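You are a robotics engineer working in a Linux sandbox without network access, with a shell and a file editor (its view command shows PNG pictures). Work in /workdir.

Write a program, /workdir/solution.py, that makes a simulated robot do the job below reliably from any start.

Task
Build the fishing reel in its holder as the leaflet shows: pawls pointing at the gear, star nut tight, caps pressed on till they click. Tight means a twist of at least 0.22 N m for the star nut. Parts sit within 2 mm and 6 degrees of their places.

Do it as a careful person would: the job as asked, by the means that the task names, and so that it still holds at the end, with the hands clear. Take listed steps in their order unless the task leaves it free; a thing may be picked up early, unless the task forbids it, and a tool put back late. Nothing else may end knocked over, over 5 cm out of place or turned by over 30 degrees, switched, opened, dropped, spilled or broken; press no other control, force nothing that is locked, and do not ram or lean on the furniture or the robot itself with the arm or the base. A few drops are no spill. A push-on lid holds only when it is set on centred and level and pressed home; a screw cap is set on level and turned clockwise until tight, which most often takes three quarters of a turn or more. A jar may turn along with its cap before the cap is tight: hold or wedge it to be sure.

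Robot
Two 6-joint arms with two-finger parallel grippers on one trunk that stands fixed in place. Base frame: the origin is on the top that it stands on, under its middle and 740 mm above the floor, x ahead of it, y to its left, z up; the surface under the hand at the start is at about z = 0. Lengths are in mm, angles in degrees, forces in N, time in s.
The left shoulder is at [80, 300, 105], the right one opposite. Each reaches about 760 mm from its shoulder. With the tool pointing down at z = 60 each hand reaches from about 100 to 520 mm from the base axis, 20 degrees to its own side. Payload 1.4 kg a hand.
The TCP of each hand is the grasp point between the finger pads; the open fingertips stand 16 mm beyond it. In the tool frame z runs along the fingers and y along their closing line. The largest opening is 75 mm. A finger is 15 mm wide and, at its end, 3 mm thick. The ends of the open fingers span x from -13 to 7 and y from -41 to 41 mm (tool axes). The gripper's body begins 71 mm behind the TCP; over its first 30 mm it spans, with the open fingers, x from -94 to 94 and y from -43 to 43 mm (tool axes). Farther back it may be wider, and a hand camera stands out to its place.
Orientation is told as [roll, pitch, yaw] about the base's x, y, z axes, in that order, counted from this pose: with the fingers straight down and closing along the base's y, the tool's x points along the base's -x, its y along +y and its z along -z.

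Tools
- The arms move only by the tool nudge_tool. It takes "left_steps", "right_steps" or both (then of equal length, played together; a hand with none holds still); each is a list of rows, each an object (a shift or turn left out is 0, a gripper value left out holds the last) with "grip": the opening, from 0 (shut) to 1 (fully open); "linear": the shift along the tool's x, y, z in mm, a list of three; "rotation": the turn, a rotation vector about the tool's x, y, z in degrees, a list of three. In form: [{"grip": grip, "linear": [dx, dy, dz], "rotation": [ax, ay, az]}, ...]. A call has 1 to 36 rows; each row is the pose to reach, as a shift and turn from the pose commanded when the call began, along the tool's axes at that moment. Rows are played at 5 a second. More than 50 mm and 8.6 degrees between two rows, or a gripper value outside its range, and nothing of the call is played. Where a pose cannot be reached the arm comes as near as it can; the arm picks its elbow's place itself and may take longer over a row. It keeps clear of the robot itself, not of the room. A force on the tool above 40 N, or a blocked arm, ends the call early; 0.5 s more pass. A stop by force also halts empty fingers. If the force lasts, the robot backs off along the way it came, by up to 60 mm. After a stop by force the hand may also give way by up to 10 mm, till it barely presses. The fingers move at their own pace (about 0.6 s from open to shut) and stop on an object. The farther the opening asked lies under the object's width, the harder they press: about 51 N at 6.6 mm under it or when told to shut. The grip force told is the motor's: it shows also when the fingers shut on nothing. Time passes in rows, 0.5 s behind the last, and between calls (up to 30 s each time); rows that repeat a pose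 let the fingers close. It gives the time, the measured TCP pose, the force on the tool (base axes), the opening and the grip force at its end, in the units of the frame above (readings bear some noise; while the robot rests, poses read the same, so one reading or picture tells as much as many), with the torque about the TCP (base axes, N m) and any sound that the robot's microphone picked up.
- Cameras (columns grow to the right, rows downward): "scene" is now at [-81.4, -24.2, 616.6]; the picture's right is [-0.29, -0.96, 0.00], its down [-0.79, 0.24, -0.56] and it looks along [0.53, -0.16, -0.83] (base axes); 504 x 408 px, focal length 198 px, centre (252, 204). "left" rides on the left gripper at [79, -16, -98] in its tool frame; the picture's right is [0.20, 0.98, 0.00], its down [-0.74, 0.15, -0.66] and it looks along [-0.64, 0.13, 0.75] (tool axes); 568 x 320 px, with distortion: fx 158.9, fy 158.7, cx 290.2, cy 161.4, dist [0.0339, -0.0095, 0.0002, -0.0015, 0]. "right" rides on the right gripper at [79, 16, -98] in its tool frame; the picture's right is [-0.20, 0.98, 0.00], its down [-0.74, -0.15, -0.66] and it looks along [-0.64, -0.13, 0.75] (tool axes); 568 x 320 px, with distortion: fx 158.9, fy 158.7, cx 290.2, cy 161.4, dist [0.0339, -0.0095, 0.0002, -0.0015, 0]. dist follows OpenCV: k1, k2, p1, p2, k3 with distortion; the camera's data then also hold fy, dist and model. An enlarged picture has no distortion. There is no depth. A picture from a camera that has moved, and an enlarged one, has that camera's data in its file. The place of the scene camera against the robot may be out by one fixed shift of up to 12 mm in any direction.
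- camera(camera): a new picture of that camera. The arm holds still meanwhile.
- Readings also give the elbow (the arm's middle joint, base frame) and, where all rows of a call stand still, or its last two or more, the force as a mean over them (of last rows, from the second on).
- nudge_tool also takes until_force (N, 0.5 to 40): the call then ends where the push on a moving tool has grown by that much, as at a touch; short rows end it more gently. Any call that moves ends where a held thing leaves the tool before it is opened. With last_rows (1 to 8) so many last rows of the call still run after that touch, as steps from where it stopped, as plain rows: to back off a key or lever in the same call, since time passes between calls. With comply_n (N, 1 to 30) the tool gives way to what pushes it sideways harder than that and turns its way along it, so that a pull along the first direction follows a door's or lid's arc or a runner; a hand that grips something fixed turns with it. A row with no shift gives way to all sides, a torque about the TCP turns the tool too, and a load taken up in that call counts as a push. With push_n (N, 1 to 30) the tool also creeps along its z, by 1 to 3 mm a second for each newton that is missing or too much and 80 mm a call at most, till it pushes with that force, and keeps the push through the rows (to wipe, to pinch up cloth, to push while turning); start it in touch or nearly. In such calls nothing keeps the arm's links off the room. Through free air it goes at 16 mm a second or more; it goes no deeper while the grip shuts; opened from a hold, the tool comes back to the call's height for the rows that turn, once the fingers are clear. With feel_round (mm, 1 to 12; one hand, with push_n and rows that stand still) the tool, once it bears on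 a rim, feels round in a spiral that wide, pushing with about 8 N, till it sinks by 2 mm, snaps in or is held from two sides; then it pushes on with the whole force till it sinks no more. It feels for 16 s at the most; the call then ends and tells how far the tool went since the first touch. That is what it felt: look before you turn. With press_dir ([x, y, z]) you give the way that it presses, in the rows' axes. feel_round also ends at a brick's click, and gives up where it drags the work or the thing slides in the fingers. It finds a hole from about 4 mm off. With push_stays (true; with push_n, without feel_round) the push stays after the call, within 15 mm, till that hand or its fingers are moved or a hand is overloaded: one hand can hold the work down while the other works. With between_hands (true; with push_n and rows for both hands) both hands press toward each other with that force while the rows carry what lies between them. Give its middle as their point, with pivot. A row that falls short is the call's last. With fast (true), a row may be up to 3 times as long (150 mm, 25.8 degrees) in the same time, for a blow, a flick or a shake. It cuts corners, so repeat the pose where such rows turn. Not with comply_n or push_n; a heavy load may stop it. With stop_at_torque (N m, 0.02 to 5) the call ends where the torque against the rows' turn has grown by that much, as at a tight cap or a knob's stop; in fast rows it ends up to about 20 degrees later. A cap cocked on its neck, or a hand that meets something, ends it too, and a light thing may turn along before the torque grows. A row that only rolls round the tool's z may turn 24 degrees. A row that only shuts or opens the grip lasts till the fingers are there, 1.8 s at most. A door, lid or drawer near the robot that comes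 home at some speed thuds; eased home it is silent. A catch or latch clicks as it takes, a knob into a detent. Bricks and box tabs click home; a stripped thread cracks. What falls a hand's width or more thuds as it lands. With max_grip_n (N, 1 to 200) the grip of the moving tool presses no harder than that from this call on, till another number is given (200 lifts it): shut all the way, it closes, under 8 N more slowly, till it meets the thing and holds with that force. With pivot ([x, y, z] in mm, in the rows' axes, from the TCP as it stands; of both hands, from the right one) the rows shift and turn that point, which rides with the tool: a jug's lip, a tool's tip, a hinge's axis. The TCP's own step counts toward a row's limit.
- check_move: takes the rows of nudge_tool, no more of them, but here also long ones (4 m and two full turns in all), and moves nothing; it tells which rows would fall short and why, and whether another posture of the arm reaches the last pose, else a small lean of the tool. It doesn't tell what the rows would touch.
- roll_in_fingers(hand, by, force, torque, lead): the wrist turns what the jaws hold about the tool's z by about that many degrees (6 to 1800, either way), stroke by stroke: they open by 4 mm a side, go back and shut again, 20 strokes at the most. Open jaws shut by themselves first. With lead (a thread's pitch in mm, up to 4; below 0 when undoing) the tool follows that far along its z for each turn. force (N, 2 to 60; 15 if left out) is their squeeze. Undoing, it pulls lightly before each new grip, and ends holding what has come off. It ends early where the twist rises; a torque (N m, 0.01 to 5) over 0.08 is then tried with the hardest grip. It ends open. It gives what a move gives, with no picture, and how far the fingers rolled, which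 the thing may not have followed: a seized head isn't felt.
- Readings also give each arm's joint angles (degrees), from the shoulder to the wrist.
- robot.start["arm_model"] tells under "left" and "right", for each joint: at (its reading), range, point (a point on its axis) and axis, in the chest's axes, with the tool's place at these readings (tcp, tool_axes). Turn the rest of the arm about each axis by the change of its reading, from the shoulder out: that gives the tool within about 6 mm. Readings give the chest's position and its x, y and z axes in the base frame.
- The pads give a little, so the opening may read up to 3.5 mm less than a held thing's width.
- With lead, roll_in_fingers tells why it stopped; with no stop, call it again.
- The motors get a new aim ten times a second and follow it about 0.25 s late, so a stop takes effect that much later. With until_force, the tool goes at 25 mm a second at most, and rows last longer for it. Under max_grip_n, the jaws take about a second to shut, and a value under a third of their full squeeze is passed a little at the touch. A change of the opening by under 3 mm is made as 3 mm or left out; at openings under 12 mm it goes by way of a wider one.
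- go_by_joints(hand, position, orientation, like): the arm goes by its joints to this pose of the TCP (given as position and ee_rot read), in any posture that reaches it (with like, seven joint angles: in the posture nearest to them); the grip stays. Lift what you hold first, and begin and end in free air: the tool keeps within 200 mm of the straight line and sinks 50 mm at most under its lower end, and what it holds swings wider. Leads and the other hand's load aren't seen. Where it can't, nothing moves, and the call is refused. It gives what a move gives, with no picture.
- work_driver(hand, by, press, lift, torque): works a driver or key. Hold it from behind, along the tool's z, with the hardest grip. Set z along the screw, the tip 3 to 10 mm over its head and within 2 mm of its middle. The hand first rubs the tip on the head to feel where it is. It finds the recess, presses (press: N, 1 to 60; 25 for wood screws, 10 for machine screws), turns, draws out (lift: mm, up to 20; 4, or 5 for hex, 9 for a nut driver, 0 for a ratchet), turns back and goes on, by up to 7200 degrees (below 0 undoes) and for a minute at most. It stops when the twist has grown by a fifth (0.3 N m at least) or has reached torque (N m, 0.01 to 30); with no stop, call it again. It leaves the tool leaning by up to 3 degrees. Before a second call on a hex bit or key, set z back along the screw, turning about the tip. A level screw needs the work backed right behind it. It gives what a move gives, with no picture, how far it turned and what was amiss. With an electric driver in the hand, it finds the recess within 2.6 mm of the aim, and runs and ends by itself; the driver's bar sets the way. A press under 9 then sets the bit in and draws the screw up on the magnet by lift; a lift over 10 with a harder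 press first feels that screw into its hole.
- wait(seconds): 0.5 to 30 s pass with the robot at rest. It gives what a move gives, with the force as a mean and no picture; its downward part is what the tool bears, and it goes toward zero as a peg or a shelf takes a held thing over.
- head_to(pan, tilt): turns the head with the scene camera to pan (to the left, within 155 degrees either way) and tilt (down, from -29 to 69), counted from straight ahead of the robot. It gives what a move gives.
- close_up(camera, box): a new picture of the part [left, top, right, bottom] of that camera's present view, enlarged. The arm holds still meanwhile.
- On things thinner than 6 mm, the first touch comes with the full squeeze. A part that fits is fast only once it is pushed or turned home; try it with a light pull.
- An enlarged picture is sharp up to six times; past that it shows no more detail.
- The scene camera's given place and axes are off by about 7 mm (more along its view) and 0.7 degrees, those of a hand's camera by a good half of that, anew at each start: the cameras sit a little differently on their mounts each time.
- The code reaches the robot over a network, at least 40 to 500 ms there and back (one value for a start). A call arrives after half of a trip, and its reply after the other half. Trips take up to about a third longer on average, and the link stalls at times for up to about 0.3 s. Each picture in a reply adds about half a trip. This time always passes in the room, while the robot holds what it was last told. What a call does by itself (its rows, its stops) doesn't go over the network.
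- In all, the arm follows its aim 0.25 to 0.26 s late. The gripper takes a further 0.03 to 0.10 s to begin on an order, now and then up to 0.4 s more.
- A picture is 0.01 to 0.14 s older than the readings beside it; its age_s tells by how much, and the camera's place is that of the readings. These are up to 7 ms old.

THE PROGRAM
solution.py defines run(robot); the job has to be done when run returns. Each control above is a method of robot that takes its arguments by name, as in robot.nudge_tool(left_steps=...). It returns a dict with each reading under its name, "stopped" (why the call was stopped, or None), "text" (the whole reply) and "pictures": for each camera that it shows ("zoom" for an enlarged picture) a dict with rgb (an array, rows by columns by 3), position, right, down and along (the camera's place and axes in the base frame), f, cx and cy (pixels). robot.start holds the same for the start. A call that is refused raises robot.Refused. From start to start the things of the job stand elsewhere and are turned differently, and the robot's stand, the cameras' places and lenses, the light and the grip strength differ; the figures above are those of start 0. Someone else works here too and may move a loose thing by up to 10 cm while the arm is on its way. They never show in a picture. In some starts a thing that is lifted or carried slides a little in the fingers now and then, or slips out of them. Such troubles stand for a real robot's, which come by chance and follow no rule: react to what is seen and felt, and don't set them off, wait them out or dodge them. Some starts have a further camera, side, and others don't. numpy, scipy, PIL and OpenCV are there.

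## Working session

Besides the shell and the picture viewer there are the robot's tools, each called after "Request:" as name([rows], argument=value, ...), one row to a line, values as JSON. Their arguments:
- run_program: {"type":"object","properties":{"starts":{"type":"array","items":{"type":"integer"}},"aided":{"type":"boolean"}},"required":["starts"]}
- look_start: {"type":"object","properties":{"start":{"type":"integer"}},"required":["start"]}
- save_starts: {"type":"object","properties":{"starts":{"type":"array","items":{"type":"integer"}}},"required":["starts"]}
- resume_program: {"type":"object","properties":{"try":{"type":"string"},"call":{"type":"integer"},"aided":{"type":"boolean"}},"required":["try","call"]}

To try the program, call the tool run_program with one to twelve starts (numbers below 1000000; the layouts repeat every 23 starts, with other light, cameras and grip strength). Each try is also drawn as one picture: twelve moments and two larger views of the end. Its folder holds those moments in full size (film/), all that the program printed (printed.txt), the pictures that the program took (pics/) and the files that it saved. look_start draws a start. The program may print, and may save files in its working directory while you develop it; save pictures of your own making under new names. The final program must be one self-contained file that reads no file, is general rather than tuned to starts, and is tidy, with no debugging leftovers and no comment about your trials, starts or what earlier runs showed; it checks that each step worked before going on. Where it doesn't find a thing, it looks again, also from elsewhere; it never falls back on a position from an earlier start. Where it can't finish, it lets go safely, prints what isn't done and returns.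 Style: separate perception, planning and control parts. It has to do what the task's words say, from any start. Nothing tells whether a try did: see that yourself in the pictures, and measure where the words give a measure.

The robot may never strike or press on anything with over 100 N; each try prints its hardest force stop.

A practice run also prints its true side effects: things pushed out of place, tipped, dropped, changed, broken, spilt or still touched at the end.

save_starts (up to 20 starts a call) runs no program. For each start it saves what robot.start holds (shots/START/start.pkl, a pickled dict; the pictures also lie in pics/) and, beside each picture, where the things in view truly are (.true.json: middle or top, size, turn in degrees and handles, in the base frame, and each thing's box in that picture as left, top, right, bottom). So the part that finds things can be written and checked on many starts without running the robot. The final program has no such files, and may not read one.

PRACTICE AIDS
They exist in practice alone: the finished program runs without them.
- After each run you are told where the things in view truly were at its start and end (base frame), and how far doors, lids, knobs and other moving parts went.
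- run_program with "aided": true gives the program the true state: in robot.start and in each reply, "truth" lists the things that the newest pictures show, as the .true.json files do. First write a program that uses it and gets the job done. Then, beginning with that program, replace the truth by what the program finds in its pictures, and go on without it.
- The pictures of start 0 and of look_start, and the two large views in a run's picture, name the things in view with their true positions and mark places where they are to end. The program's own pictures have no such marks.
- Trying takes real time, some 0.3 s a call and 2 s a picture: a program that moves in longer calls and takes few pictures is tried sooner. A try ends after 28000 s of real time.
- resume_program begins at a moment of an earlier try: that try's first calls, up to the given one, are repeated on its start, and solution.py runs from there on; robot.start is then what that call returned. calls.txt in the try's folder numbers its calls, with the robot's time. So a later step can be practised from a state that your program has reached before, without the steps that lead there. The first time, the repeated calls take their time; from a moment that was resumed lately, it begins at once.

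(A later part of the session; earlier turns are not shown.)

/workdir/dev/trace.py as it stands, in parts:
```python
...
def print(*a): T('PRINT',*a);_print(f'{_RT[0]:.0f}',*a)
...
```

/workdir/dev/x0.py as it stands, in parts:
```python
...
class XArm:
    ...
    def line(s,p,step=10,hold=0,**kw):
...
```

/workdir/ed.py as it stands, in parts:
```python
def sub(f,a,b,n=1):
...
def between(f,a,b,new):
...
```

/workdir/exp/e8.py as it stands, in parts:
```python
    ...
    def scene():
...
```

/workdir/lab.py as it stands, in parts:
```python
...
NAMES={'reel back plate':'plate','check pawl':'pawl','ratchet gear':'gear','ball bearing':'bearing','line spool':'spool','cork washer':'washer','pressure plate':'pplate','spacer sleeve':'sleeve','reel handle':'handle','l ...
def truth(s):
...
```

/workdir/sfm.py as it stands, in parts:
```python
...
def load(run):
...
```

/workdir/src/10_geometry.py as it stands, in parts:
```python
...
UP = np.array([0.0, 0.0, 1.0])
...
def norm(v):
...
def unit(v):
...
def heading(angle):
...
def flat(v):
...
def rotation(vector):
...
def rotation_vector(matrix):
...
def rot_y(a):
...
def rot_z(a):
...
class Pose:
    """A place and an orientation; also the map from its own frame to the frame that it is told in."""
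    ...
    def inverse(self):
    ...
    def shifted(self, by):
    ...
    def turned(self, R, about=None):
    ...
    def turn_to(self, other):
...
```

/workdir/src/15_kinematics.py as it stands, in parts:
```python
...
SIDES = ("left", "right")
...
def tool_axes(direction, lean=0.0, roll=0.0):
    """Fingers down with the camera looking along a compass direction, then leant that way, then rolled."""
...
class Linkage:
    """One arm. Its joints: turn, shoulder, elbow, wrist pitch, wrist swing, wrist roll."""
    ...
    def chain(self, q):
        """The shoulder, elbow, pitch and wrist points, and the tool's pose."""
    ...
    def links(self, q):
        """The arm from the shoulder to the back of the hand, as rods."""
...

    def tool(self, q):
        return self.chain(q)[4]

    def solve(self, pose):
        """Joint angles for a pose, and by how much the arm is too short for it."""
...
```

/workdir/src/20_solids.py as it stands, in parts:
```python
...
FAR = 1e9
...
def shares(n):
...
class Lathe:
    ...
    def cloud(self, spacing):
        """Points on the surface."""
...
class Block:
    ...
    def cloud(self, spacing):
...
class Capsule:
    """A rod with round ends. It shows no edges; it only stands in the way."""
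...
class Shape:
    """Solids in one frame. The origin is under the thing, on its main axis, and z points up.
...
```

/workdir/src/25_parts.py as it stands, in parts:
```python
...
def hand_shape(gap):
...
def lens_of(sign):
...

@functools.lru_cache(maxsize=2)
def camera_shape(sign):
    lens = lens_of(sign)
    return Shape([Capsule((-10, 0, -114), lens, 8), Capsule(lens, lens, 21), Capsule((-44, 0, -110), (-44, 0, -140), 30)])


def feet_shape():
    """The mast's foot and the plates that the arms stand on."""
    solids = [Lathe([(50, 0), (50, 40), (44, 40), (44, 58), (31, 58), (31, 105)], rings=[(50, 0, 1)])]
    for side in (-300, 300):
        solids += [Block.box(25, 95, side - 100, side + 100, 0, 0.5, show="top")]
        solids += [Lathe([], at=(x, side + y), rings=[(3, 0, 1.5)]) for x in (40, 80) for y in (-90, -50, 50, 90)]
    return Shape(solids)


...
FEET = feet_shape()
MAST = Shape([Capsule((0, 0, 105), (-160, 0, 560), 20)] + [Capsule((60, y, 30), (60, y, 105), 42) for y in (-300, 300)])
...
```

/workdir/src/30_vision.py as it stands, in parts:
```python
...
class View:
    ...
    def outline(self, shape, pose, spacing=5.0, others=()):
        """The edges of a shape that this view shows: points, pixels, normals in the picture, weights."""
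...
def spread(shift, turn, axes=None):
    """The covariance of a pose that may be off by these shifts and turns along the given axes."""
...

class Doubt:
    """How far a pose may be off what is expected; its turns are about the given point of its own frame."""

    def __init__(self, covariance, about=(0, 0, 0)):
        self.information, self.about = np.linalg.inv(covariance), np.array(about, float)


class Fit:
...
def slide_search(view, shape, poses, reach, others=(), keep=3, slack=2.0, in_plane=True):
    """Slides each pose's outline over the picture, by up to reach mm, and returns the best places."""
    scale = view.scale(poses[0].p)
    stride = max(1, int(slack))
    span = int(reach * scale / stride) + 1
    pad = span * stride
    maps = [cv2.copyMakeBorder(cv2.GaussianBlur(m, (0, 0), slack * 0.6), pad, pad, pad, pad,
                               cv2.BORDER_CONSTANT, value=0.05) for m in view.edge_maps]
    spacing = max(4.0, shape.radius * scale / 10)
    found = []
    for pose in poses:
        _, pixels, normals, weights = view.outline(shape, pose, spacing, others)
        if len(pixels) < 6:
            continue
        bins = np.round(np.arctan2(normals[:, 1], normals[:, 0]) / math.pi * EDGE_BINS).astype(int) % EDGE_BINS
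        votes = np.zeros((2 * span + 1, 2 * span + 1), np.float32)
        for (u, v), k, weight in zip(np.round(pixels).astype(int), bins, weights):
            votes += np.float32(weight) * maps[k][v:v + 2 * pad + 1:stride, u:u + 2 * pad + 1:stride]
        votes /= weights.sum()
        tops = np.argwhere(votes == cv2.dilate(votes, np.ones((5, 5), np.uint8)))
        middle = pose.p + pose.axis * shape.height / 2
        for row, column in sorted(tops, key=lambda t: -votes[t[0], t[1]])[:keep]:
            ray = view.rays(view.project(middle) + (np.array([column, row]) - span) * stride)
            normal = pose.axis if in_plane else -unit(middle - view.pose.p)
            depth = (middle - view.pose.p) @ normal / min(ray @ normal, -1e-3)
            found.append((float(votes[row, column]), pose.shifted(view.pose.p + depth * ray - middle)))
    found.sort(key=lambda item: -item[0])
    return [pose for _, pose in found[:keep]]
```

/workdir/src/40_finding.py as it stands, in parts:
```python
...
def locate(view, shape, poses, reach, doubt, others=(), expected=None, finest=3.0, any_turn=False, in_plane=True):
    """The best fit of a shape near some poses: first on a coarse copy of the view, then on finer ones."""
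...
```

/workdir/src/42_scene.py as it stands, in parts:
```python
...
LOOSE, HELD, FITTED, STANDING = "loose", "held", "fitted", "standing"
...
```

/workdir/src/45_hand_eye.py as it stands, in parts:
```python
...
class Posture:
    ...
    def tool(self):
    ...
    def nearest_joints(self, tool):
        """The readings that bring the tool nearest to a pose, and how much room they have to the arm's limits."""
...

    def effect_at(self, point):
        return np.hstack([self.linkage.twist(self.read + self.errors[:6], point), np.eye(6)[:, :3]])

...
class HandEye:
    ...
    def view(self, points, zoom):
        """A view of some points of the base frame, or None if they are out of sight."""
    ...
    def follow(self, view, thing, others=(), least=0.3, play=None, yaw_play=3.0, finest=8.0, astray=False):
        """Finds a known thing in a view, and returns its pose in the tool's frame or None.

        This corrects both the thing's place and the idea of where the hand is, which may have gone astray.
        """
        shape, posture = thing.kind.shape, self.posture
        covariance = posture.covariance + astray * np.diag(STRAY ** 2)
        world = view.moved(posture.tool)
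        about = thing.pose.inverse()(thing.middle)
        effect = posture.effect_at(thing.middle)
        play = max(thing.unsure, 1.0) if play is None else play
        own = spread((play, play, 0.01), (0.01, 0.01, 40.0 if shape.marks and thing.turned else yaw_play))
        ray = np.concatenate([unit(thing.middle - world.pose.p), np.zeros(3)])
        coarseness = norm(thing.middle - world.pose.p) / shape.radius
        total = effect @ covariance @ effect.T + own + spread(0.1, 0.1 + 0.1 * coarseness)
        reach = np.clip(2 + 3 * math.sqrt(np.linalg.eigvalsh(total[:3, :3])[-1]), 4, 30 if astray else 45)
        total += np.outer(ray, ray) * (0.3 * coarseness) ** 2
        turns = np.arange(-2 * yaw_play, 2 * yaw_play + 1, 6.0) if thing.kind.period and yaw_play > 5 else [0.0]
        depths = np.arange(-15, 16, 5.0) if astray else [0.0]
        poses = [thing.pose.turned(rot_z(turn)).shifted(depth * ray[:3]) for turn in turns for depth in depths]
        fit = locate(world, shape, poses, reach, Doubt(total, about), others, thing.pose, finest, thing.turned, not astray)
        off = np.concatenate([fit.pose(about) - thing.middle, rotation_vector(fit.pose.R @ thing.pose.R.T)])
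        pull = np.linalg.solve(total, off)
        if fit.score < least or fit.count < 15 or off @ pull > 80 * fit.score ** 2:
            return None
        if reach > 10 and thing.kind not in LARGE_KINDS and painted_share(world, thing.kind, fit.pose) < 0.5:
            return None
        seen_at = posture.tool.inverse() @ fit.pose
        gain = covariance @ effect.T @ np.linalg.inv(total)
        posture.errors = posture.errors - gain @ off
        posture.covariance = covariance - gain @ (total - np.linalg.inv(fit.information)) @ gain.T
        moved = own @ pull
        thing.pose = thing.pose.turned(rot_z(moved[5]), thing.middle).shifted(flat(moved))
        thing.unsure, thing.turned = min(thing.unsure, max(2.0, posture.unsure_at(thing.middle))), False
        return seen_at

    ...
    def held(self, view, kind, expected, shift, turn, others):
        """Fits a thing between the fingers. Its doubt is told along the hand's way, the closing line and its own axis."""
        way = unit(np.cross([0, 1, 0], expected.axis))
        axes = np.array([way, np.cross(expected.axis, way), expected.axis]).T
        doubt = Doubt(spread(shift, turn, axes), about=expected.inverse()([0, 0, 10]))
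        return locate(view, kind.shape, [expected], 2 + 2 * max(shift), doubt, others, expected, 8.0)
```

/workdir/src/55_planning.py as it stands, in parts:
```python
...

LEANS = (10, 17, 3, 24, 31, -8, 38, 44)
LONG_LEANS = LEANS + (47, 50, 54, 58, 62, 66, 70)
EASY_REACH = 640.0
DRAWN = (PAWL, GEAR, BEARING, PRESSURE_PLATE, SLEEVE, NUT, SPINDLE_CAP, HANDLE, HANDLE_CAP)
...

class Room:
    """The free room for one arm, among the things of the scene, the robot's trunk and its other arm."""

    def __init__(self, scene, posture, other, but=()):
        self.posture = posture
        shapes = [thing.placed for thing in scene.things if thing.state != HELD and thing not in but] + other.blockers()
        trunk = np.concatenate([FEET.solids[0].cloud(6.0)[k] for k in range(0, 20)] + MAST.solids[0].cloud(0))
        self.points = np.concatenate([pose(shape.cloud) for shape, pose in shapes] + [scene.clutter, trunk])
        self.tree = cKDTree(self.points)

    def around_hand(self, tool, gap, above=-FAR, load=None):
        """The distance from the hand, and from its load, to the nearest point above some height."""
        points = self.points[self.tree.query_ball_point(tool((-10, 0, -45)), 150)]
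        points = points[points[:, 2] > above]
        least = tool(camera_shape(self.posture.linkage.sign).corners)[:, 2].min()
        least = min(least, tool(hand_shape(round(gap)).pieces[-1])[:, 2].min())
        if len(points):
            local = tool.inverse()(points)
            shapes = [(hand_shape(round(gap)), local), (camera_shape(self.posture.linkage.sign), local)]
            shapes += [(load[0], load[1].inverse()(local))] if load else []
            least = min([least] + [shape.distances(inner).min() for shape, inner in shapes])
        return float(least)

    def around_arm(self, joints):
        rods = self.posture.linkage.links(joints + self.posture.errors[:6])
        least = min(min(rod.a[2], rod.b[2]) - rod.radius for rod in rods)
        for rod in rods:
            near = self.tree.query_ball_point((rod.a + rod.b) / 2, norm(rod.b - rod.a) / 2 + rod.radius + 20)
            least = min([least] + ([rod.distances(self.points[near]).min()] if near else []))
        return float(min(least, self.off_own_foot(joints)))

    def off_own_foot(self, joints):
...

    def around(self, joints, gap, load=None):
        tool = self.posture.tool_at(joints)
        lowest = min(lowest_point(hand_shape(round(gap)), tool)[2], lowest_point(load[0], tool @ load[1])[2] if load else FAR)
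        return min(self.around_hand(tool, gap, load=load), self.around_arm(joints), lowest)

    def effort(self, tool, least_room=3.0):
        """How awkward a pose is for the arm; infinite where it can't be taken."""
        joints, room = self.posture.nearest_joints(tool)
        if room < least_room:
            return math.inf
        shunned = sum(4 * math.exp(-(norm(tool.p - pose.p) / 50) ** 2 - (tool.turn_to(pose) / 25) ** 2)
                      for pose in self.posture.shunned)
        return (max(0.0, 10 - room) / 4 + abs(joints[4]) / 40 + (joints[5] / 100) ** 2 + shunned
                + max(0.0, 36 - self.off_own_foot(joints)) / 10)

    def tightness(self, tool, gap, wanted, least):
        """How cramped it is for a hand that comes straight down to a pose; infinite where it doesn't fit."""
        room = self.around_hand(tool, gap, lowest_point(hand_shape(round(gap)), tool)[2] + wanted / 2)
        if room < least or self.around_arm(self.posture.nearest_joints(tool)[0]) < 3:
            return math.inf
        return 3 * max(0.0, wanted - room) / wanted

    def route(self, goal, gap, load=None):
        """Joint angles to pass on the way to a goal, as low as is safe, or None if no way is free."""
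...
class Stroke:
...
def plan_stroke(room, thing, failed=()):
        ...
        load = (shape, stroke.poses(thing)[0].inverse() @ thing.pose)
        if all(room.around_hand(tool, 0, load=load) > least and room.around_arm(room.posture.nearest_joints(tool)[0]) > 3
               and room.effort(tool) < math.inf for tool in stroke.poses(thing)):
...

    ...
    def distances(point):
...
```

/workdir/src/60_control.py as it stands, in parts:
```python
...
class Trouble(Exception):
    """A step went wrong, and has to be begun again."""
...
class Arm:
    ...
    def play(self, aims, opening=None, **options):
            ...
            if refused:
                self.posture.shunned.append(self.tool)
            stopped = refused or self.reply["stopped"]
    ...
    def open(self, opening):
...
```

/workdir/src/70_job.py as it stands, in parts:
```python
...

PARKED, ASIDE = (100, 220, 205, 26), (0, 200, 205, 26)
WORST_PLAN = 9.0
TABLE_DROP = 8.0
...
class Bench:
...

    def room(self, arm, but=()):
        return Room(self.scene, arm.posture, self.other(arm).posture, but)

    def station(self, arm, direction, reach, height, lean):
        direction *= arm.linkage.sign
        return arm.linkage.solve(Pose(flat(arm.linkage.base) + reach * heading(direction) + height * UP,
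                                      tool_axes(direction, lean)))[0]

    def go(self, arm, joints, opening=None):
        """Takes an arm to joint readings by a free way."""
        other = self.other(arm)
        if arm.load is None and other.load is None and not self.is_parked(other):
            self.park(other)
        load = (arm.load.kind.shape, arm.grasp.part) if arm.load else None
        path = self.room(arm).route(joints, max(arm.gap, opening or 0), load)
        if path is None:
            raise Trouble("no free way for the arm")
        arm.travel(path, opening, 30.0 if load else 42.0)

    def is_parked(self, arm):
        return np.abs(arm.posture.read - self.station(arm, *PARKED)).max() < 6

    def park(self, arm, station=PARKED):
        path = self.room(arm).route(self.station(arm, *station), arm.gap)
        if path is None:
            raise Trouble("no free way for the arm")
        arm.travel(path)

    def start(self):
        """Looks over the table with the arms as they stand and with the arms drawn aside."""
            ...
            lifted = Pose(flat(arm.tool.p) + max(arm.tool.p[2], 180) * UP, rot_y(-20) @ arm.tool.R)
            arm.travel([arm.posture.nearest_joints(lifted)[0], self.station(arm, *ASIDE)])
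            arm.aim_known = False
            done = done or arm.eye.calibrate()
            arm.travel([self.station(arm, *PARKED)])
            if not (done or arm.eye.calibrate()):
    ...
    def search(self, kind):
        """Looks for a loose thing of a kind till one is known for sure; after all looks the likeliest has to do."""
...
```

```bash
cd /workdir && cat > t71.py <<'EOF'
from lab import *
import re
L=pickle.load(open('runs/028_start1/probe.pkl','rb'))
K={s:Linkage(s) for s in SIDES}
rows=[]
for side,a,qs,oq,gap,x in L:
    m=re.search(r'\(row (\d+): ([^;]*);',x)
    if not m or 'meet' not in m[2]: continue
    i=int(m[1])-1;k=K[side];q=qs[i];t=k.tool(q)
    P={'hand':t(hand_shape(round(gap)).cloud),'cam':t(camera_shape(k.sign).cloud),'wrist':Shape(k.links(q)[3:]).cloud}
    ko,qo=(K['right' if side=='left' else 'left'],oq) if 'other' in m[2] else (k,q)
    r=ko.links(qo);best=None
    for n,p in P.items():
        for j,c in enumerate([Capsule(flat(ko.base)+30*UP,ko.base,42)]+(r[:3] if ko is not k else r[:1])+([MAST.solids[0],FEET.solids[0]] if ko is k else [])):
            d=c.distances(p)
            if best is None or d.min()<best[0]: best=(d.min(),n,j,p[d.argmin()])
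    if best[0]>14:
        sh=ko.chain(qo)[0];F=rot_z(qo[0])@rot_y(qo[1])
        print('other' if ko is not k else 'own  ',side[0],round(best[0]),best[1],best[2],'in upper frame',((best[3]-sh)@F).round(),'in hand',t.inverse()(best[3]).round(),'q',q.round())
EOF
python3 t71.py | sort
```

```text
other l 15 hand 1 in upper frame [-59.   8. 119.] in hand [-95. -19. -61.] q [-81.  32.  71.  52. -12.  22.]
other l 16 hand 1 in upper frame [-59.   7. 214.] in hand [-95. -64. -98.] q [-89.  24.  67.  74.  26. -40.]
other l 21 hand 1 in upper frame [-65.   3. 177.] in hand [-95. -64. -98.] q [-82.  29.  68.  69.   1. -13.]
other l 28 hand 1 in upper frame [-46.  56. 204.] in hand [-95. -64. -99.] q [-80.  27.  68.  60.  12. -24.]
other l 28 wrist 2 in upper frame [-74.   6. 288.] in hand [ -77.   40. -236.] q [-85.  30.  70.  80. -19.  83.]
other l 31 hand 1 in upper frame [-73.  18. 151.] in hand [-95.  19. -61.] q [-82.  26.  74.  58. -14.  28.]
other l 31 wrist 2 in upper frame [-80.   3. 275.] in hand [ -68.   38. -235.] q [-86.  30.  74.  69.  -5.  70.]
other l 32 hand 1 in upper frame [-76.  -0. 137.] in hand [-95. -19. -61.] q [-82.  25.  80.  50.  -9.  16.]
other l 32 wrist 2 in upper frame [-80.  14. 274.] in hand [ -73.  -32. -208.] q [-84.  30.  69.  70.  12. -53.]
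other l 34 hand 1 in upper frame [-77. -12. 226.] in hand [-95. -47. -98.] q [-82.  30.  55.  83.  -2.   9.]
other l 35 wrist 2 in upper frame [-84.  -3. 277.] in hand [ -62.  -40. -235.] q [-86.  29.  76.  68.  -3. -57.]
other l 36 hand 1 in upper frame [-80.   7. 160.] in hand [-95. -19. -61.] q [-81.  26.  71.  62.  -8.  21.]
other l 43 wrist 2 in upper frame [-77.  27. 323.] in hand [ -87.   -7. -238.] q [-82.  29.  65.  82.   0.  -1.]
other r 15 hand 1 in upper frame [-55. -22. 131.] in hand [-95.  43. -71.] q [83. 24. 87. 34. -6.  7.]
other r 17 wrist 2 in upper frame [-62. -23. 273.] in hand [ -83.   28. -205.] q [ 79.  39.  54.  71.   7. -24.]
other r 24 hand 1 in upper frame [-68.  -5. 209.] in hand [-95. -43. -99.] q [ 83.  25.  69.  71.  20. -48.]
other r 29 hand 1 in upper frame [-73.  -9. 170.] in hand [-95.  43. -99.] q [81. 29. 70. 64.  0.  0.]
other r 29 wrist 2 in upper frame [-76. -19. 258.] in hand [ -64.   36. -186.] q [80. 31. 67. 59. -7. 18.]
other r 29 wrist 2 in upper frame [-78.  -3. 270.] in hand [ -86.  -14. -236.] q [ 85.  30.  76.  69.   1. -25.]
other r 30 hand 1 in upper frame [-72. -17. 173.] in hand [-95.  43. -99.] q [81. 28. 73. 61. -1.  5.]
other r 30 hand 1 in upper frame [-74.  -5. 189.] in hand [-95.  43. -99.] q [82. 25. 75. 59.  0. -1.]
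other r 30 wrist 2 in upper frame [-76. -26. 262.] in hand [ -73.   34. -156.] q [ 83.  29.  63.  72. -13.  39.]
other r 35 hand 1 in upper frame [-71. -35. 161.] in hand [-95. -43. -99.] q [ 81.  32.  69.  68.  14. -51.]
other r 35 wrist 2 in upper frame [-82.  16. 281.] in hand [ -70.  -35. -236.] q [ 88.  27.  79.  70.  -4. -49.]
other r 37 hand 1 in upper frame [-74.  34. 171.] in hand [-95.  26. -61.] q [ 94.  22.  74.  65. -14.  18.]
other r 38 wrist 2 in upper frame [-85.   7. 283.] in hand [ -77.  -29. -234.] q [ 87.  26.  79.  66.   2. -47.]
other r 41 hand 1 in upper frame [-85.   4. 131.] in hand [-95. -15. -61.] q [88. 22. 84. 50.  5. -8.]
other r 42 wrist 2 in upper frame [-89.   8. 285.] in hand [ -97.  -19. -222.] q [ 86.  26.  80.  64.  30. -59.]
other r 43 hand 1 in upper frame [-87.  -3. 211.] in hand [-95.  43. -99.] q [83. 24. 69. 75. -1. 11.]
other r 43 wrist 2 in upper frame [-89.  11. 287.] in hand [ -85.  -15. -183.] q [ 87.  24.  72.  74.  -2. -23.]
other r 44 hand 1 in upper frame [-87.  10. 194.] in hand [-95. -43. -99.] q [ 88.  21.  78.  66.  12. -25.]
other r 45 wrist 2 in upper frame [-90.  28. 274.] in hand [ -87.   -2. -206.] q [90. 24. 80. 63.  1. -5.]
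other r 46 hand 1 in upper frame [-79. -43. 188.] in hand [-95.  43. -99.] q [ 84.  22.  82.  52. -18.  30.]
other r 47 wrist 2 in upper frame [-73.  36. 339.] in hand [ -87.  -10. -237.] q [ 90.  23.  71.  81.   1. -15.]
other r 47 wrist 2 in upper frame [-88.  28. 294.] in hand [ -66.   37. -208.] q [89. 23. 77. 70. -1. 60.]
other r 48 wrist 2 in upper frame [-94.   7. 290.] in hand [ -81.  -22. -206.] q [ 86.  23.  78.  67.   2. -36.]
other r 50 wrist 2 in upper frame [-79. -29. 340.] in hand [ -81.   23. -233.] q [ 81.  26.  67.  78. -14.  44.]
other r 51 hand 2 in upper frame [-90.  36. 238.] in hand [-95.  -8. -99.] q [ 96.  20.  71.  72. -10.  21.]
own   l 16 hand 1 in upper frame [ 59.   0. -10.] in hand [  8.  60. -50.] q [-94. -25. 136.  69.  -4. -44.]
own   l 17 hand 2 in upper frame [269.  18.  26.] in hand [-95.  14. -61.] q [-111.  -13.  116.   73.    1.   -4.]
own   l 17 hand 2 in upper frame [274.  -3.  35.] in hand [-95. -19. -61.] q [-108.  -14.  114.   75.    2.  -14.]
own   l 19 hand 2 in upper frame [258.   9. -21.] in hand [-95. -25. -61.] q [-110.  -15.  127.   63.    4.  -27.]
own   l 19 hand 2 in upper frame [264.  28.   7.] in hand [-95.   3. -61.] q [-114.  -15.  121.   67.    5.  -18.]
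own   l 19 hand 2 in upper frame [277.   6.  61.] in hand [-95.   3. -61.] q [-110.  -12.  108.   80.    0.   -3.]
own   l 20 hand 3 in upper frame [313.  42. 169.] in hand [-18.  43.  -1.] q [-109.   36.   74.   73.   24.  -91.]
own   l 21 hand 2 in upper frame [260.  32.   7.] in hand [-95.  19. -61.] q [-113.  -15.  121.   68.    2.  -11.]
own   l 22 cam 1 in upper frame [  7. -46. -47.] in hand [  84.   -2. -118.] q [-53. -44. 157.  39.  21. -31.]
own   l 24 hand 1 in upper frame [62. 28. -7.] in hand [  7.  52. -31.] q [ 31. -27. 132.  75.  18. -57.]
own   l 25 hand 2 in upper frame [244.  53. -11.] in hand [-94.  49. -50.] q [-115.  -14.  122.   70.    0.   -6.]
own   l 26 hand 1 in upper frame [ 66.  14. -19.] in hand [  2. -63. -58.] q [ 78. -23. 138.  67. -11.  81.]
own   l 28 cam 1 in upper frame [ 51. -50.  24.] in hand [  99.   -2. -103.] q [ 57. -25. 136.  59.   6. -23.]
own   l 28 cam 1 in upper frame [ 58. -39. -16.] in hand [  99.   -2. -103.] q [ 52. -29. 139.  49.  19. -25.]
own   l 31 wrist 2 in upper frame [202. -12. 328.] in hand [ -13.   24. -259.] q [-106.   34.   84.   38.   13.  -25.]
own   l 34 hand 1 in upper frame [ 68.  32. -22.] in hand [  8.  58. -46.] q [-107.  -28.  137.   66.    4.  -31.]
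own   l 34 hand 1 in upper frame [ 73.  22. -16.] in hand [  9.  64. -61.] q [-73. -19. 137.  64.  -3. -31.]
own   l 35 cam 1 in upper frame [ 36. -18. -68.] in hand [  84.   -2. -118.] q [-67. -37. 156.  21.   9. -11.]
own   l 98 hand 3 in upper frame [304. -49. 264.] in hand [ -2. -64. -61.] q [-81.  44.  67.  55. -32.  63.]
own   r 14 hand 2 in upper frame [293. -22.  90.] in hand [-74.  43. -71.] q [111. -11. 105.  79. -11.  60.]
own   r 14 wrist 2 in upper frame [227.  14. 272.] in hand [ -64.   41. -159.] q [ 108.   29.   81.   73.   17. -100.]
own   r 146 hand 3 in upper frame [199.  72. 412.] in hand [-79.  43. -99.] q [ 79.  57.  41.  75.  29. -75.]
own   r 15 hand 1 in upper frame [ 57.  -5. -11.] in hand [  9. -43. -71.] q [ -3. -24. 142.  72. -27.  79.]
own   r 15 hand 1 in upper frame [57. 16.  7.] in hand [  9. -43. -71.] q [ 87. -33. 140.  72.   3.  48.]
own   r 15 hand 2 in upper frame [274. -17.  17.] in hand [-95. -43. -71.] q [113. -14. 120.  71.  -2. -29.]
own   r 17 hand 1 in upper frame [60. -3. -7.] in hand [  9. -43. -71.] q [ 92. -36. 141.  70. -21.  67.]
own   r 17 hand 2 in upper frame [275.   6.  29.] in hand [-95.  31. -61.] q [109. -14. 115.  75.  -2.  22.]
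own   r 19 hand 1 in upper frame [ 62.  -9. -10.] in hand [  9. -43. -71.] q [-87. -27. 141.  66.   3.  27.]
own   r 21 cam 1 in upper frame [47. 44. 24.] in hand [ 84.   2. -88.] q [-62. -34. 136.  66.  -9.  25.]
own   r 22 hand 2 in upper frame [256. -29.   2.] in hand [-94. -14. -50.] q [112. -14. 119.  70.  -2.  14.]
own   r 23 cam 3 in upper frame [303.   7.  76.] in hand [  99.   32. -103.] q [ 88.  23. 102.  16.  14. -16.]
own   r 23 wrist 2 in upper frame [195.  13. 344.] in hand [ -71.   46. -236.] q [107.  31.  80.  67.  16. -82.]
own   r 24 hand 1 in upper frame [ 67.   1. -10.] in hand [  9. -36. -61.] q [-55. -26. 139.  69.   3.  29.]
own   r 25 hand 2 in upper frame [248. -41. -10.] in hand [-94. -32. -50.] q [115. -14. 122.  69.  -1.  10.]
own   r 27 hand 3 in upper frame [272. -41. 209.] in hand [-69. -43. -71.] q [108.  33.  78.  71. -14.  99.]
own   r 28 cam 1 in upper frame [51. 51. 53.] in hand [ 84.   2. -88.] q [-59. -36. 132.  75.  -8.  28.]
own   r 29 cam 3 in upper frame [316.  36. 115.] in hand [  96.   29. -115.] q [84. 30. 98. 15. -3.  4.]
own   r 30 hand 3 in upper frame [229. -31. -19.] in hand [-63.  29. -43.] q [104. -12. 124.  69. -12.  66.]
own   r 30 wrist 2 in upper frame [192.  14. 351.] in hand [ -39.  -43. -242.] q [108.  33.  78.  68.  -3.  97.]
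own   r 33 hand 2 in upper frame [251. -39.  25.] in hand [-95. -21. -61.] q [117. -14. 116.  74.  -0.  22.]
own   r 43 hand 1 in upper frame [81. 31. -7.] in hand [  4. -43. -71.] q [-18. -26. 139.  67.   3.  66.]
```

```bash
cd /workdir && for s in 1 5; do echo == s$s; grep -v "slide\|TRUTH\|follow\|held" runs/027_start$s/trace.txt | sed -E 's/\[ +/[/g; s/ +/ /g' | tail -32 | head -22 | cut -c1-170; done; for s in 4 12 13; do echo == s$s; n=$(grep -n "no free way" runs/027_start$s/trace.txt | head -1 | cut -d: -f1); head -$n runs/027_start$s/trace.txt | grep -v "slide\|TRUTH\|follow\|held" | sed -E 's/\[ +/[/g; s/ +/ /g' | tail -7 | cut -c1-200; done
```

```text
== s1
 319.8 closed 35.60 56.00
 321.1 travel left [[153, 100, 147], [283, -176, 147]]
 379.5 PRINT once more: the gear won't go on
 380.9 travel left [[285, -177, 146]]
 427.3 PRINT once more: the gear won't go on
 428.7 travel left [[285, -177, 146]]
 473.2 PRINT once more: the gear won't go on
 474.5 travel left [[287, -177, 145]]
 521.4 PRINT once more: the gear won't go on
 522.8 travel left [[285, -176, 145]]
 524.9 travel left [[154, 101, 146], [25, 519, 204]]
 536.0 travel right [[17, -516, 207]]
 537.2 PRINT 
 ~~~~~~~~~~~^^^^^^
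 File "solution.py", line 2742, in <lambda>
 old=getattr(cls,name);setattr(cls,name,lambda *a,**k:f(old,*a,**k));return f
 ~^^^^^^^^^^^^
 File "solution.py", line 2827, in _
 T('==== FIT',SEATS.index(seat),seat.kind.name,'call',s.robot.n,'cpu',int(time.process_time()));return old(s,seat)
 ~~~^^^^^^^^
 File "solution.py", line 2689, in fit
 self.insert(self.fitter, seat)
== s5
 687.9 travel right [[583, -566, 78]]
 692.9 round #238 ['pressure plate 0.73 [616.2 -580.9]'] err [-0.1 0.5 -0.2 -2.7 -0.9 1.3 -14.7 2.7 3.8]
 692.9 plan pressure plate ('right', np.float64(3.0), 44)
 692.9 PICK right pressure plate [616.2 -580.9 0. ] r 623 way -3 lean 44 spare 6.00
 692.9 travel right [[608, -576, 33]]
 700.9 felt 1.12
 703.5 closed 31.80 58.00
 704.9 travel right [[396, -206, 148]]
 710.5 SET_DOWN right [310. -350. 0.]
 710.5 travel right [[271, -240, 153], [302, -347, 35]]
 722.9 travel right [[3, -526, 211]]
 727.2 travel left [[21, 516, 205]]
 728.5 PRINT 
 ~~~~~~~~~~~^^^^^^
 File "solution.py", line 2742, in <lambda>
 old=getattr(cls,name);setattr(cls,name,lambda *a,**k:f(old,*a,**k));return f
 ~^^^^^^^^^^^^
 File "solution.py", line 2827, in _
 T('==== FIT',SEATS.index(seat),seat.kind.name,'call',s.robot.n,'cpu',int(time.process_time()));return old(s,seat)
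 ~~~^^^^^^^^
 File "solution.py", line 2689, in fit
 self.insert(self.fitter, seat)
== s4
 720.4 travel right [[-20, -398, 149]]
 727.2 round #179 [] err [-0.1 0. 0.1 2.9 -1.7 -1.5 12.4 3.6 -4.2]
 727.2 travel right [[30, -500, 197]]
 731.9 travel right [[30, -498, 260], [-95, -144, 260], [-264, 22, 264], [-229, -10, 145]]
 746.6 round #180 [] err [-0.1 0. 0.1 2.9 -1.7 -1.5 12.4 3.6 -4.2]
 746.6 travel left [[7, 526, 209]]
 749.6 PRINT once more: no free way for the arm
== s12
 113.8 round #14 ['back plate 0.66 [651. 410.4]', 'pawl 0.59 [550.4 495.9]'] err [0.3 -0.1 -0.1 -3.5 -0.1 1.2 -8.7 -7.2 -0.7]
 113.8 plan back plate ('left', np.float64(8.8), 44)
 113.8 PICK left back plate [651. 410.4 0. ] r 601 way -27 lean 44 spare 6.00
 113.8 travel left [[642, 412, 123]]
 130.2 closed 11.20 55.70
 131.7 SET_DOWN left [-130. 120. 0.]
 131.7 PRINT once more: no free way for the arm
== s13
 924.7 ==== FIT 9 sleeve call 541 cpu 112
 924.7 plan sleeve ('left', np.float64(2.5), 31)
 924.7 travel left [[261, 211, 139], [73, -107, 155]]
 934.4 round #245 ['sleeve 0.77 [-4.2 -229.2]'] err [0.4 -0.3 -0.1 2.4 -1.2 2.6 2.6 3.1 -3.4]
 934.4 plan sleeve ('left', np.float64(2.1), 24)
 934.4 PICK left sleeve [-4.2 -229.2 0. ] r 533 way -23 lean 24 spare 6.00
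 934.4 PRINT once more: no free way for the arm
```

```bash
cd /workdir && cat > t72.py <<'EOF'
from lab import *
import re,ast
import collections
P={}
for s in range(23):
    th={(t['name'],tuple(t['centre'])):t.get('yaw') for t in truth(s)}
    for f in glob.glob('runs/02[4-7]_start*/trace.txt'):
        if int(f.split('start')[1].split('/')[0])%23!=s: continue
    P[s]=th
im=np.full((900,1700,3),255,'u1')
def px(p): return (int(850-p[1]),int(900-(p[0]+150)*.95))
for s,th in P.items():
    for (n,c),y in th.items():
        col=(0,0,255) if 'holder' in n else (255,0,0) if 'plate' in n and 'back' in n else (0,150,0) if n in NAMES else (180,180,180)
        cv2.circle(im,px(c),4,col,-1)
        if c[0]<130 or 'holder' in n: cv2.putText(im,str(s),px(c),0,.4,col)
for p,r in(((0,0),50),((60,300),42),((60,-300),42)): cv2.circle(im,px(p),r,(0,0,0),1)
cv2.imwrite('v/a.png',cv2.resize(im,None,fx=.75,fy=.75,interpolation=cv2.INTER_AREA))
print(collections.Counter(n for th in P.values() for n,c in th))
print([(s,sum(n in NAMES for n,c in th)) for s,th in P.items()])
EOF
python3 t72.py; grep "TRUTH.*sleeve" runs/027_start13/trace.txt | head
```

```text
Counter({'reel handle': 42, 'handle cap': 42, 'ball bearing': 39, 'check pawl': 24, 'reel back plate': 23, 'line spool': 23, 'cork washer': 23, 'line guard': 23, 'ratchet gear': 22, 'pressure plate': 22, 'spacer sleeve': 22, 'spindle cap': 20, 'star nut': 17, 'sea line box': 7, 'washer rest': 6, 'reel grease box': 6, 'leaflet': 4})
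[(0, 15), (1, 16), (2, 16), (3, 13), (4, 13), (5, 16), (6, 15), (7, 16), (8, 16), (9, 16), (10, 15), (11, 15), (12, 15), (13, 16), (14, 14), (15, 11), (16, 16), (17, 12), (18, 15), (19, 15), (20, 14), (21, 16), (22, 16)]
   0.0 TRUTH0 {'name': 'spacer sleeve', 'centre': [7.0, -219.0, 6.0], 'size': [20.0, 20.0, 12.0], 'yaw': 41.0, 'tilt': 0, 'foot_top_z': [0.0, 12.0]}
```

View /workdir/v/a.png

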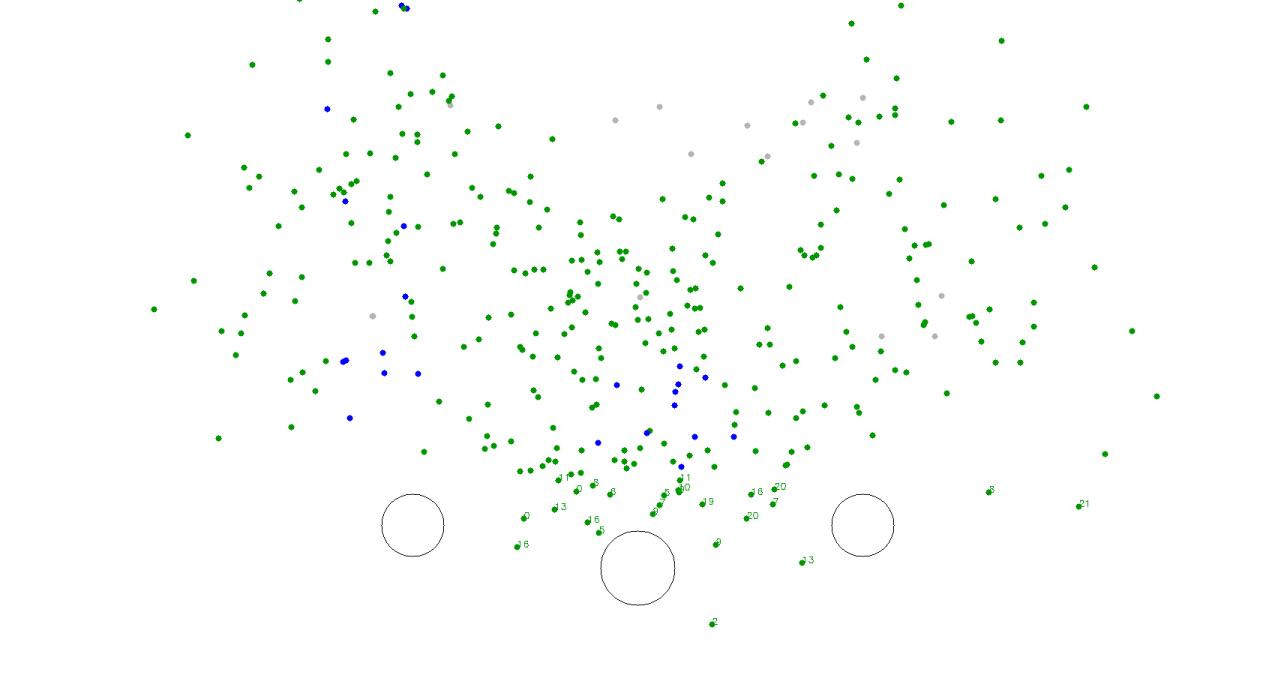

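```bash
cd /workdir && cat ed.py && python3 - <<'EOF'
from lab import *
k=Linkage('left')
for st in ((100,220,205,26),(100,290,230,30),(100,300,215,26),(100,310,230,32),(100,280,205,22),(0,200,205,26)):
    q,sh=k.solve(Pose(flat(k.base)+st[1]*heading(st[0])+st[2]*UP,tool_axes(st[0],st[3])));c=k.chain(q)
    print(st,q,'elbow',c[1],'cam',c[4](lens_of(1)))
print(len(hand_shape(50).cloud),len(camera_shape(1).cloud))
EOF
```

```text
def sub(f,a,b,n=1):
    f=f if '/' in f else __import__('glob').glob(f'/workdir/src/{f}*')[0]
    s=open(f).read();assert a in s,(f,a);open(f,'w').write(s.replace(a,b) if n==0 else s.replace(a,b,n))
def between(f,a,b,new):
    "replace from a up to (not including) b"
    f=f if '/' in f else __import__('glob').glob(f'/workdir/src/{f}*')[0]
    s=open(f).read();i=s.index(a);j=s.index(b,i+1) if b else len(s);open(f,'w').write(s[:i]+new+s[j:])
(100, 220, 205, 26) [100.   -22.48 104.99  71.49  -0.     0.  ] elbow [ 74.05 220.3  348.94] cam [ 59.49 400.79 260.75]
(100, 290, 230, 30) [100.    -9.97  91.56  68.41   0.    -0.  ] elbow [ 64.46 274.7  365.02] cam [ 47.96 466.19 277.2 ]
(100, 300, 215, 26) [100.    -5.26  89.94  69.32  -0.     0.  ] elbow [ 60.73 295.85 367.89] cam [ 45.6  479.58 270.75]
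(100, 310, 230, 32) [100.    -7.73  90.44  65.29  -0.    -0.  ] elbow [ 62.69 284.74 366.6 ] cam [ 44.76 484.34 272.84]
(100, 280, 205, 22) [100.    -6.41  92.38  72.02   0.    -0.  ] elbow [ 61.64 290.69 367.35] cam [ 48.34 464.   269.03]
(0, 200, 205, 26) [  0.   -26.5  107.13  73.37   0.     0.  ] elbow [-37.8  300.   341.26] cam [139.35 283.   260.75]
3974 260
```

```bash
cd /workdir && python3 - <<'EOF'
from ed import *
# ---- kinematics
sub('15','''    def tool(self, q):
''','''    def bulk(self, q):
        """The whole arm, from its foot to its fingertips, as rods."""
        tool = self.tool(q)
        hand = [Capsule(tool((-50, 0, -85)), tool((70, 0, -100)), 52), Capsule(tool((0, 0, -50)), tool.p, 42)]
        return [Capsule(flat(self.base), self.base, 42)] + self.links(q) + hand

    def station(self, direction, reach, height, lean):
        """Joint angles for a pose that is told from the arm's foot, and mirrored for the right arm."""
        direction *= self.sign
        return self.solve(Pose(flat(self.base) + reach * heading(direction) + height * UP, tool_axes(direction, lean)))[0]

    def tool(self, q):
''')
sub('25','''def feet_shape():''','''@functools.lru_cache(maxsize=2)
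def hand_points(sign):
    return np.concatenate([hand_shape(50).cloud[::19], hand_shape(50).corners[-16:], camera_shape(sign).cloud[::2]])


def feet_shape():''')
# ---- planning
sub('55','''LEANS = (10, 17, 3, 24, 31, -8, 38, 44)
LONG_LEANS = LEANS + (47, 50, 54, 58, 62, 66, 70)
''','''PARKED, ASIDE = (100, 300, 215, 26), (0, 200, 205, 26)
OFF_MAST, OFF_SHOULDER, OFF_OTHER_ARM = 10.0, 14.0, 26.0
UPRIGHT_LEANS = (10, 17, 3, 24, -8)
LEANS = UPRIGHT_LEANS + (31, 38, 44)
LONG_LEANS = LEANS + (47, 50, 54, 58, 62, 66, 70)
''')
between('55','class Room:','    def around_hand','''class Room:
    """The free room for one arm, among the things of the scene, the robot's mast and the rods of its other arm."""

    def __init__(self, scene, posture, other_arm, but=()):
        self.posture = posture
        shapes = [thing.placed for thing in scene.things if thing.state != HELD and thing not in but]
        self.points = np.concatenate([pose(shape.cloud) for shape, pose in shapes] + [scene.clutter] + FEET.solids[0].cloud(6.0))
        self.tree = cKDTree(self.points)
        self.rods = [(MAST.solids[0], OFF_MAST)] + [(rod, OFF_OTHER_ARM) for rod in other_arm]

''')
between('55','        return float(min(least, self.off_own_foot(joints)))','    def around(self','''        return float(min(least, self.off_robot(joints)))

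    def off_robot(self, joints):
        """How much farther the arm is from the rest of the robot, and from refused poses, than it has to be."""
        linkage = self.posture.linkage
        links, tool = linkage.links(joints), linkage.tool(joints)
        hand = tool(hand_points(linkage.sign))
        points = np.concatenate([hand] + [link.a + shares(7) * (link.b - link.a) for link in links])
        radii = np.repeat([0.0] + [link.radius for link in links], [len(hand)] + [7] * len(links))
        gaps = [(rod.distances(points) - radii).min() - margin for rod, margin in self.rods]
        gaps += [rod.distances(hand).min() - OFF_SHOULDER for rod in (Capsule(flat(linkage.base), linkage.base, 45), links[0])]
        gaps += [norm(tool.p - pose.p) + 2 * tool.turn_to(pose) - 20 for pose in self.posture.shunned]
        return float(min(gaps))

''')
between('55','        if room < least_room:','    def tightness','''        apart = self.off_robot(joints) if room >= least_room else -FAR
        if apart < 0:
            return math.inf
        return max(0.0, 10 - room) / 4 + abs(joints[4]) / 40 + (joints[5] / 100) ** 2 + max(0.0, 30 - apart) / 8

''')
sub('55',"self.around_arm(self.posture.nearest_joints(tool)[0]) < 3:","self.around_arm(self.posture.nearest_joints(tool)[0]) < 0:")
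sub('55',"room.around_arm(room.posture.nearest_joints(tool)[0]) > 3","room.around_arm(room.posture.nearest_joints(tool)[0]) > 0")
sub('60',"self.posture.shunned.append(self.tool)","self.posture.shun(self.posture.read, aims[-1])")
sub('45','''    def effect_at(self, point):''','''    def shun(self, *readings):
        """Notes joint readings that the arm didn't get to or past."""
        self.shunned += [self.linkage.tool(read) for read in readings]

    def effect_at(self, point):''')
# ---- job
sub('70','PARKED, ASIDE = (100, 220, 205, 26), (0, 200, 205, 26)\n','')
between('70','    def room(self','    def start(self','''    def room(self, arm, but=()):
        """The room that an arm has once the other is parked."""
        other = self.other(arm).linkage
        return Room(self.scene, arm.posture, other.bulk(other.station(*PARKED)), but)

    def go(self, arm, joints, opening=None):
        """Parks the other arm, and takes an arm to joint readings."""
        other = self.other(arm)
        if np.abs(other.posture.read - other.linkage.station(*PARKED)).max() > 6:
            self.park(other)
        self.travel(arm, joints, opening)

    def park(self, arm, station=PARKED):
        self.travel(arm, arm.linkage.station(*station))

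    def travel(self, arm, joints, opening=None):
        """Takes an arm to joint readings by a free way."""
        other = self.other(arm)
        room = Room(self.scene, arm.posture, other.linkage.bulk(other.posture.read))
        load = (arm.load.kind.shape, arm.grasp.part) if arm.load else None
        path = room.route(joints, max(arm.gap, opening or 0), load)
        if path is None:
            arm.posture.shun(joints)
            raise Trouble("no free way for the arm")
        arm.travel(path, opening, 30.0 if load else 42.0)

''')
sub('70',"self.station(arm, *ASIDE)])","arm.linkage.station(*ASIDE)])")
sub('70',"arm.travel([self.station(arm, *PARKED)])","arm.travel([arm.linkage.station(*PARKED)])")
EOF
grep -n "station\|is_parked" src/70_job.py
```

```text
34:        return Room(self.scene, arm.posture, other.bulk(other.station(*PARKED)), but)
39:        if np.abs(other.posture.read - other.linkage.station(*PARKED)).max() > 6:
43:    def park(self, arm, station=PARKED):
44:        self.travel(arm, arm.linkage.station(*station))
65:            arm.travel([arm.posture.nearest_joints(lifted)[0], arm.linkage.station(*ASIDE)])
68:            arm.travel([arm.linkage.station(*PARKED)])
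121:            for station in (PARKED, ASIDE):
123:                    self.park(arm, station)
```

```bash
cd /workdir && python3 - <<'EOF'
from ed import *
sub('30','''            normal = pose.axis if in_plane else -unit(middle - view.pose.p)
''','''            normal = pose.axis if in_plane and ray @ pose.axis < -0.3 else -unit(middle - view.pose.p)
''')
sub('30','''class Doubt:''','''def sight_errors(view, shape, pose, others):
    """How far a shape's small errors may mislead a fit: most along the line of sight, and the more the less shows of it.

    Returns the point of the shape's axis that this is told about, and the covariance.
    """
    points = view.outline(shape, pose, 12.0, others)[0]
    points = points if len(points) > 5 else pose(shape.corners)
    middle = pose((0, 0, pose.inverse()(points)[:, 2].mean()))
    ray = np.concatenate([unit(points.mean(0) - view.pose.p), np.zeros(3)])
    width = math.sqrt(2 * np.linalg.eigvalsh(np.cov(np.cross(points, ray[:3]).T))[1])
    coarseness = norm(middle - view.pose.p) / max(width, 5.0)
    return middle, spread(0.1, 0.1 + 0.06 * coarseness), np.outer(ray, ray) * (0.2 * coarseness) ** 2


class Doubt:''')
sub('30','''    Returns the point of the shape's axis that this is told about, and the covariance.''','''    Returns the point of the shape's axis that this is told about, the general covariance and that along the line.''')
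between('45','        about = thing.pose.inverse()(thing.middle)','        turns = np.arange','''        middle, general, in_depth = sight_errors(world, shape, thing.pose, others)
        about, effect = thing.pose.inverse()(middle), posture.effect_at(middle)
        play = max(thing.unsure, 1.0) if play is None else play
        own = spread((play, play, 0.01), (0.01, 0.01, 40.0 if shape.marks and thing.turned else yaw_play))
        total = effect @ covariance @ effect.T + own + general
        reach = np.clip(2 + 3 * math.sqrt(np.linalg.eigvalsh(total[:3, :3])[-1]), 4, 30 if astray else 45)
        total += in_depth
''')
sub('45',"shifted(depth * ray[:3]) for turn in turns for depth in depths]","shifted(depth * ray) for turn in turns for depth in depths]")
sub('45',"        depths = np.arange(-15, 16, 5.0) if astray else [0.0]\n","        ray, depths = unit(middle - world.pose.p), np.arange(-15, 16, 5.0) if astray else [0.0]\n")
sub('45',"fit.pose(about) - thing.middle","fit.pose(about) - middle")
sub('45',"thing.pose.turned(rot_z(moved[5]), thing.middle)","thing.pose.turned(rot_z(moved[5]), middle)")
between('45','        doubt = Doubt(spread(shift, turn, axes), about=expected',None,'''        about, own = expected.inverse()([0, 0, 10]), spread(shift, turn, axes)
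        total = own + sight_errors(view, kind.shape, expected, others)[2]
        fit = locate(view, kind.shape, [expected], 2 + 2 * max(shift), Doubt(total, about), others, expected, 8.0)
        off = np.concatenate([fit.pose(about) - expected(about), rotation_vector(fit.pose.R @ expected.R.T)])
        moved = own @ np.linalg.solve(total, off)
        return Fit(expected.turned(rotation(moved[3:]), expected(about)).shifted(moved[:3]), fit.score, fit.count)
''')
EOF
sed -n '/def follow/,/def insist/p' src/45_hand_eye.py
```

```text
    def follow(self, view, thing, others=(), least=0.3, play=None, yaw_play=3.0, finest=8.0, astray=False):
        """Finds a known thing in a view, and returns its pose in the tool's frame or None.

        This corrects both the thing's place and the idea of where the hand is, which may have gone astray.
        """
        shape, posture = thing.kind.shape, self.posture
        covariance = posture.covariance + astray * np.diag(STRAY ** 2)
        world = view.moved(posture.tool)
        middle, general, in_depth = sight_errors(world, shape, thing.pose, others)
        about, effect = thing.pose.inverse()(middle), posture.effect_at(middle)
        play = max(thing.unsure, 1.0) if play is None else play
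        own = spread((play, play, 0.01), (0.01, 0.01, 40.0 if shape.marks and thing.turned else yaw_play))
        total = effect @ covariance @ effect.T + own + general
        reach = np.clip(2 + 3 * math.sqrt(np.linalg.eigvalsh(total[:3, :3])[-1]), 4, 30 if astray else 45)
        total += in_depth
        turns = np.arange(-2 * yaw_play, 2 * yaw_play + 1, 6.0) if thing.kind.period and yaw_play > 5 else [0.0]
        ray, depths = unit(middle - world.pose.p), np.arange(-15, 16, 5.0) if astray else [0.0]
        poses = [thing.pose.turned(rot_z(turn)).shifted(depth * ray) for turn in turns for depth in depths]
        fit = locate(world, shape, poses, reach, Doubt(total, about), others, thing.pose, finest, thing.turned, not astray)
        off = np.concatenate([fit.pose(about) - middle, rotation_vector(fit.pose.R @ thing.pose.R.T)])
        pull = np.linalg.solve(total, off)
        if fit.score < least or fit.count < 15 or off @ pull > 80 * fit.score ** 2:
            return None
        if reach > 10 and thing.kind not in LARGE_KINDS and painted_share(world, thing.kind, fit.pose) < 0.5:
            return None
        seen_at = posture.tool.inverse() @ fit.pose
        gain = covariance @ effect.T @ np.linalg.inv(total)
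        posture.errors = posture.errors - gain @ off
        posture.covariance = covariance - gain @ (total - np.linalg.inv(fit.information)) @ gain.T
        moved = own @ pull
        thing.pose = thing.pose.turned(rot_z(moved[5]), middle).shifted(flat(moved))
        thing.unsure, thing.turned = min(thing.unsure, max(2.0, posture.unsure_at(thing.middle))), False
        return seen_at

    def insist(self, view, thing, others, least=0.3, **options):
```

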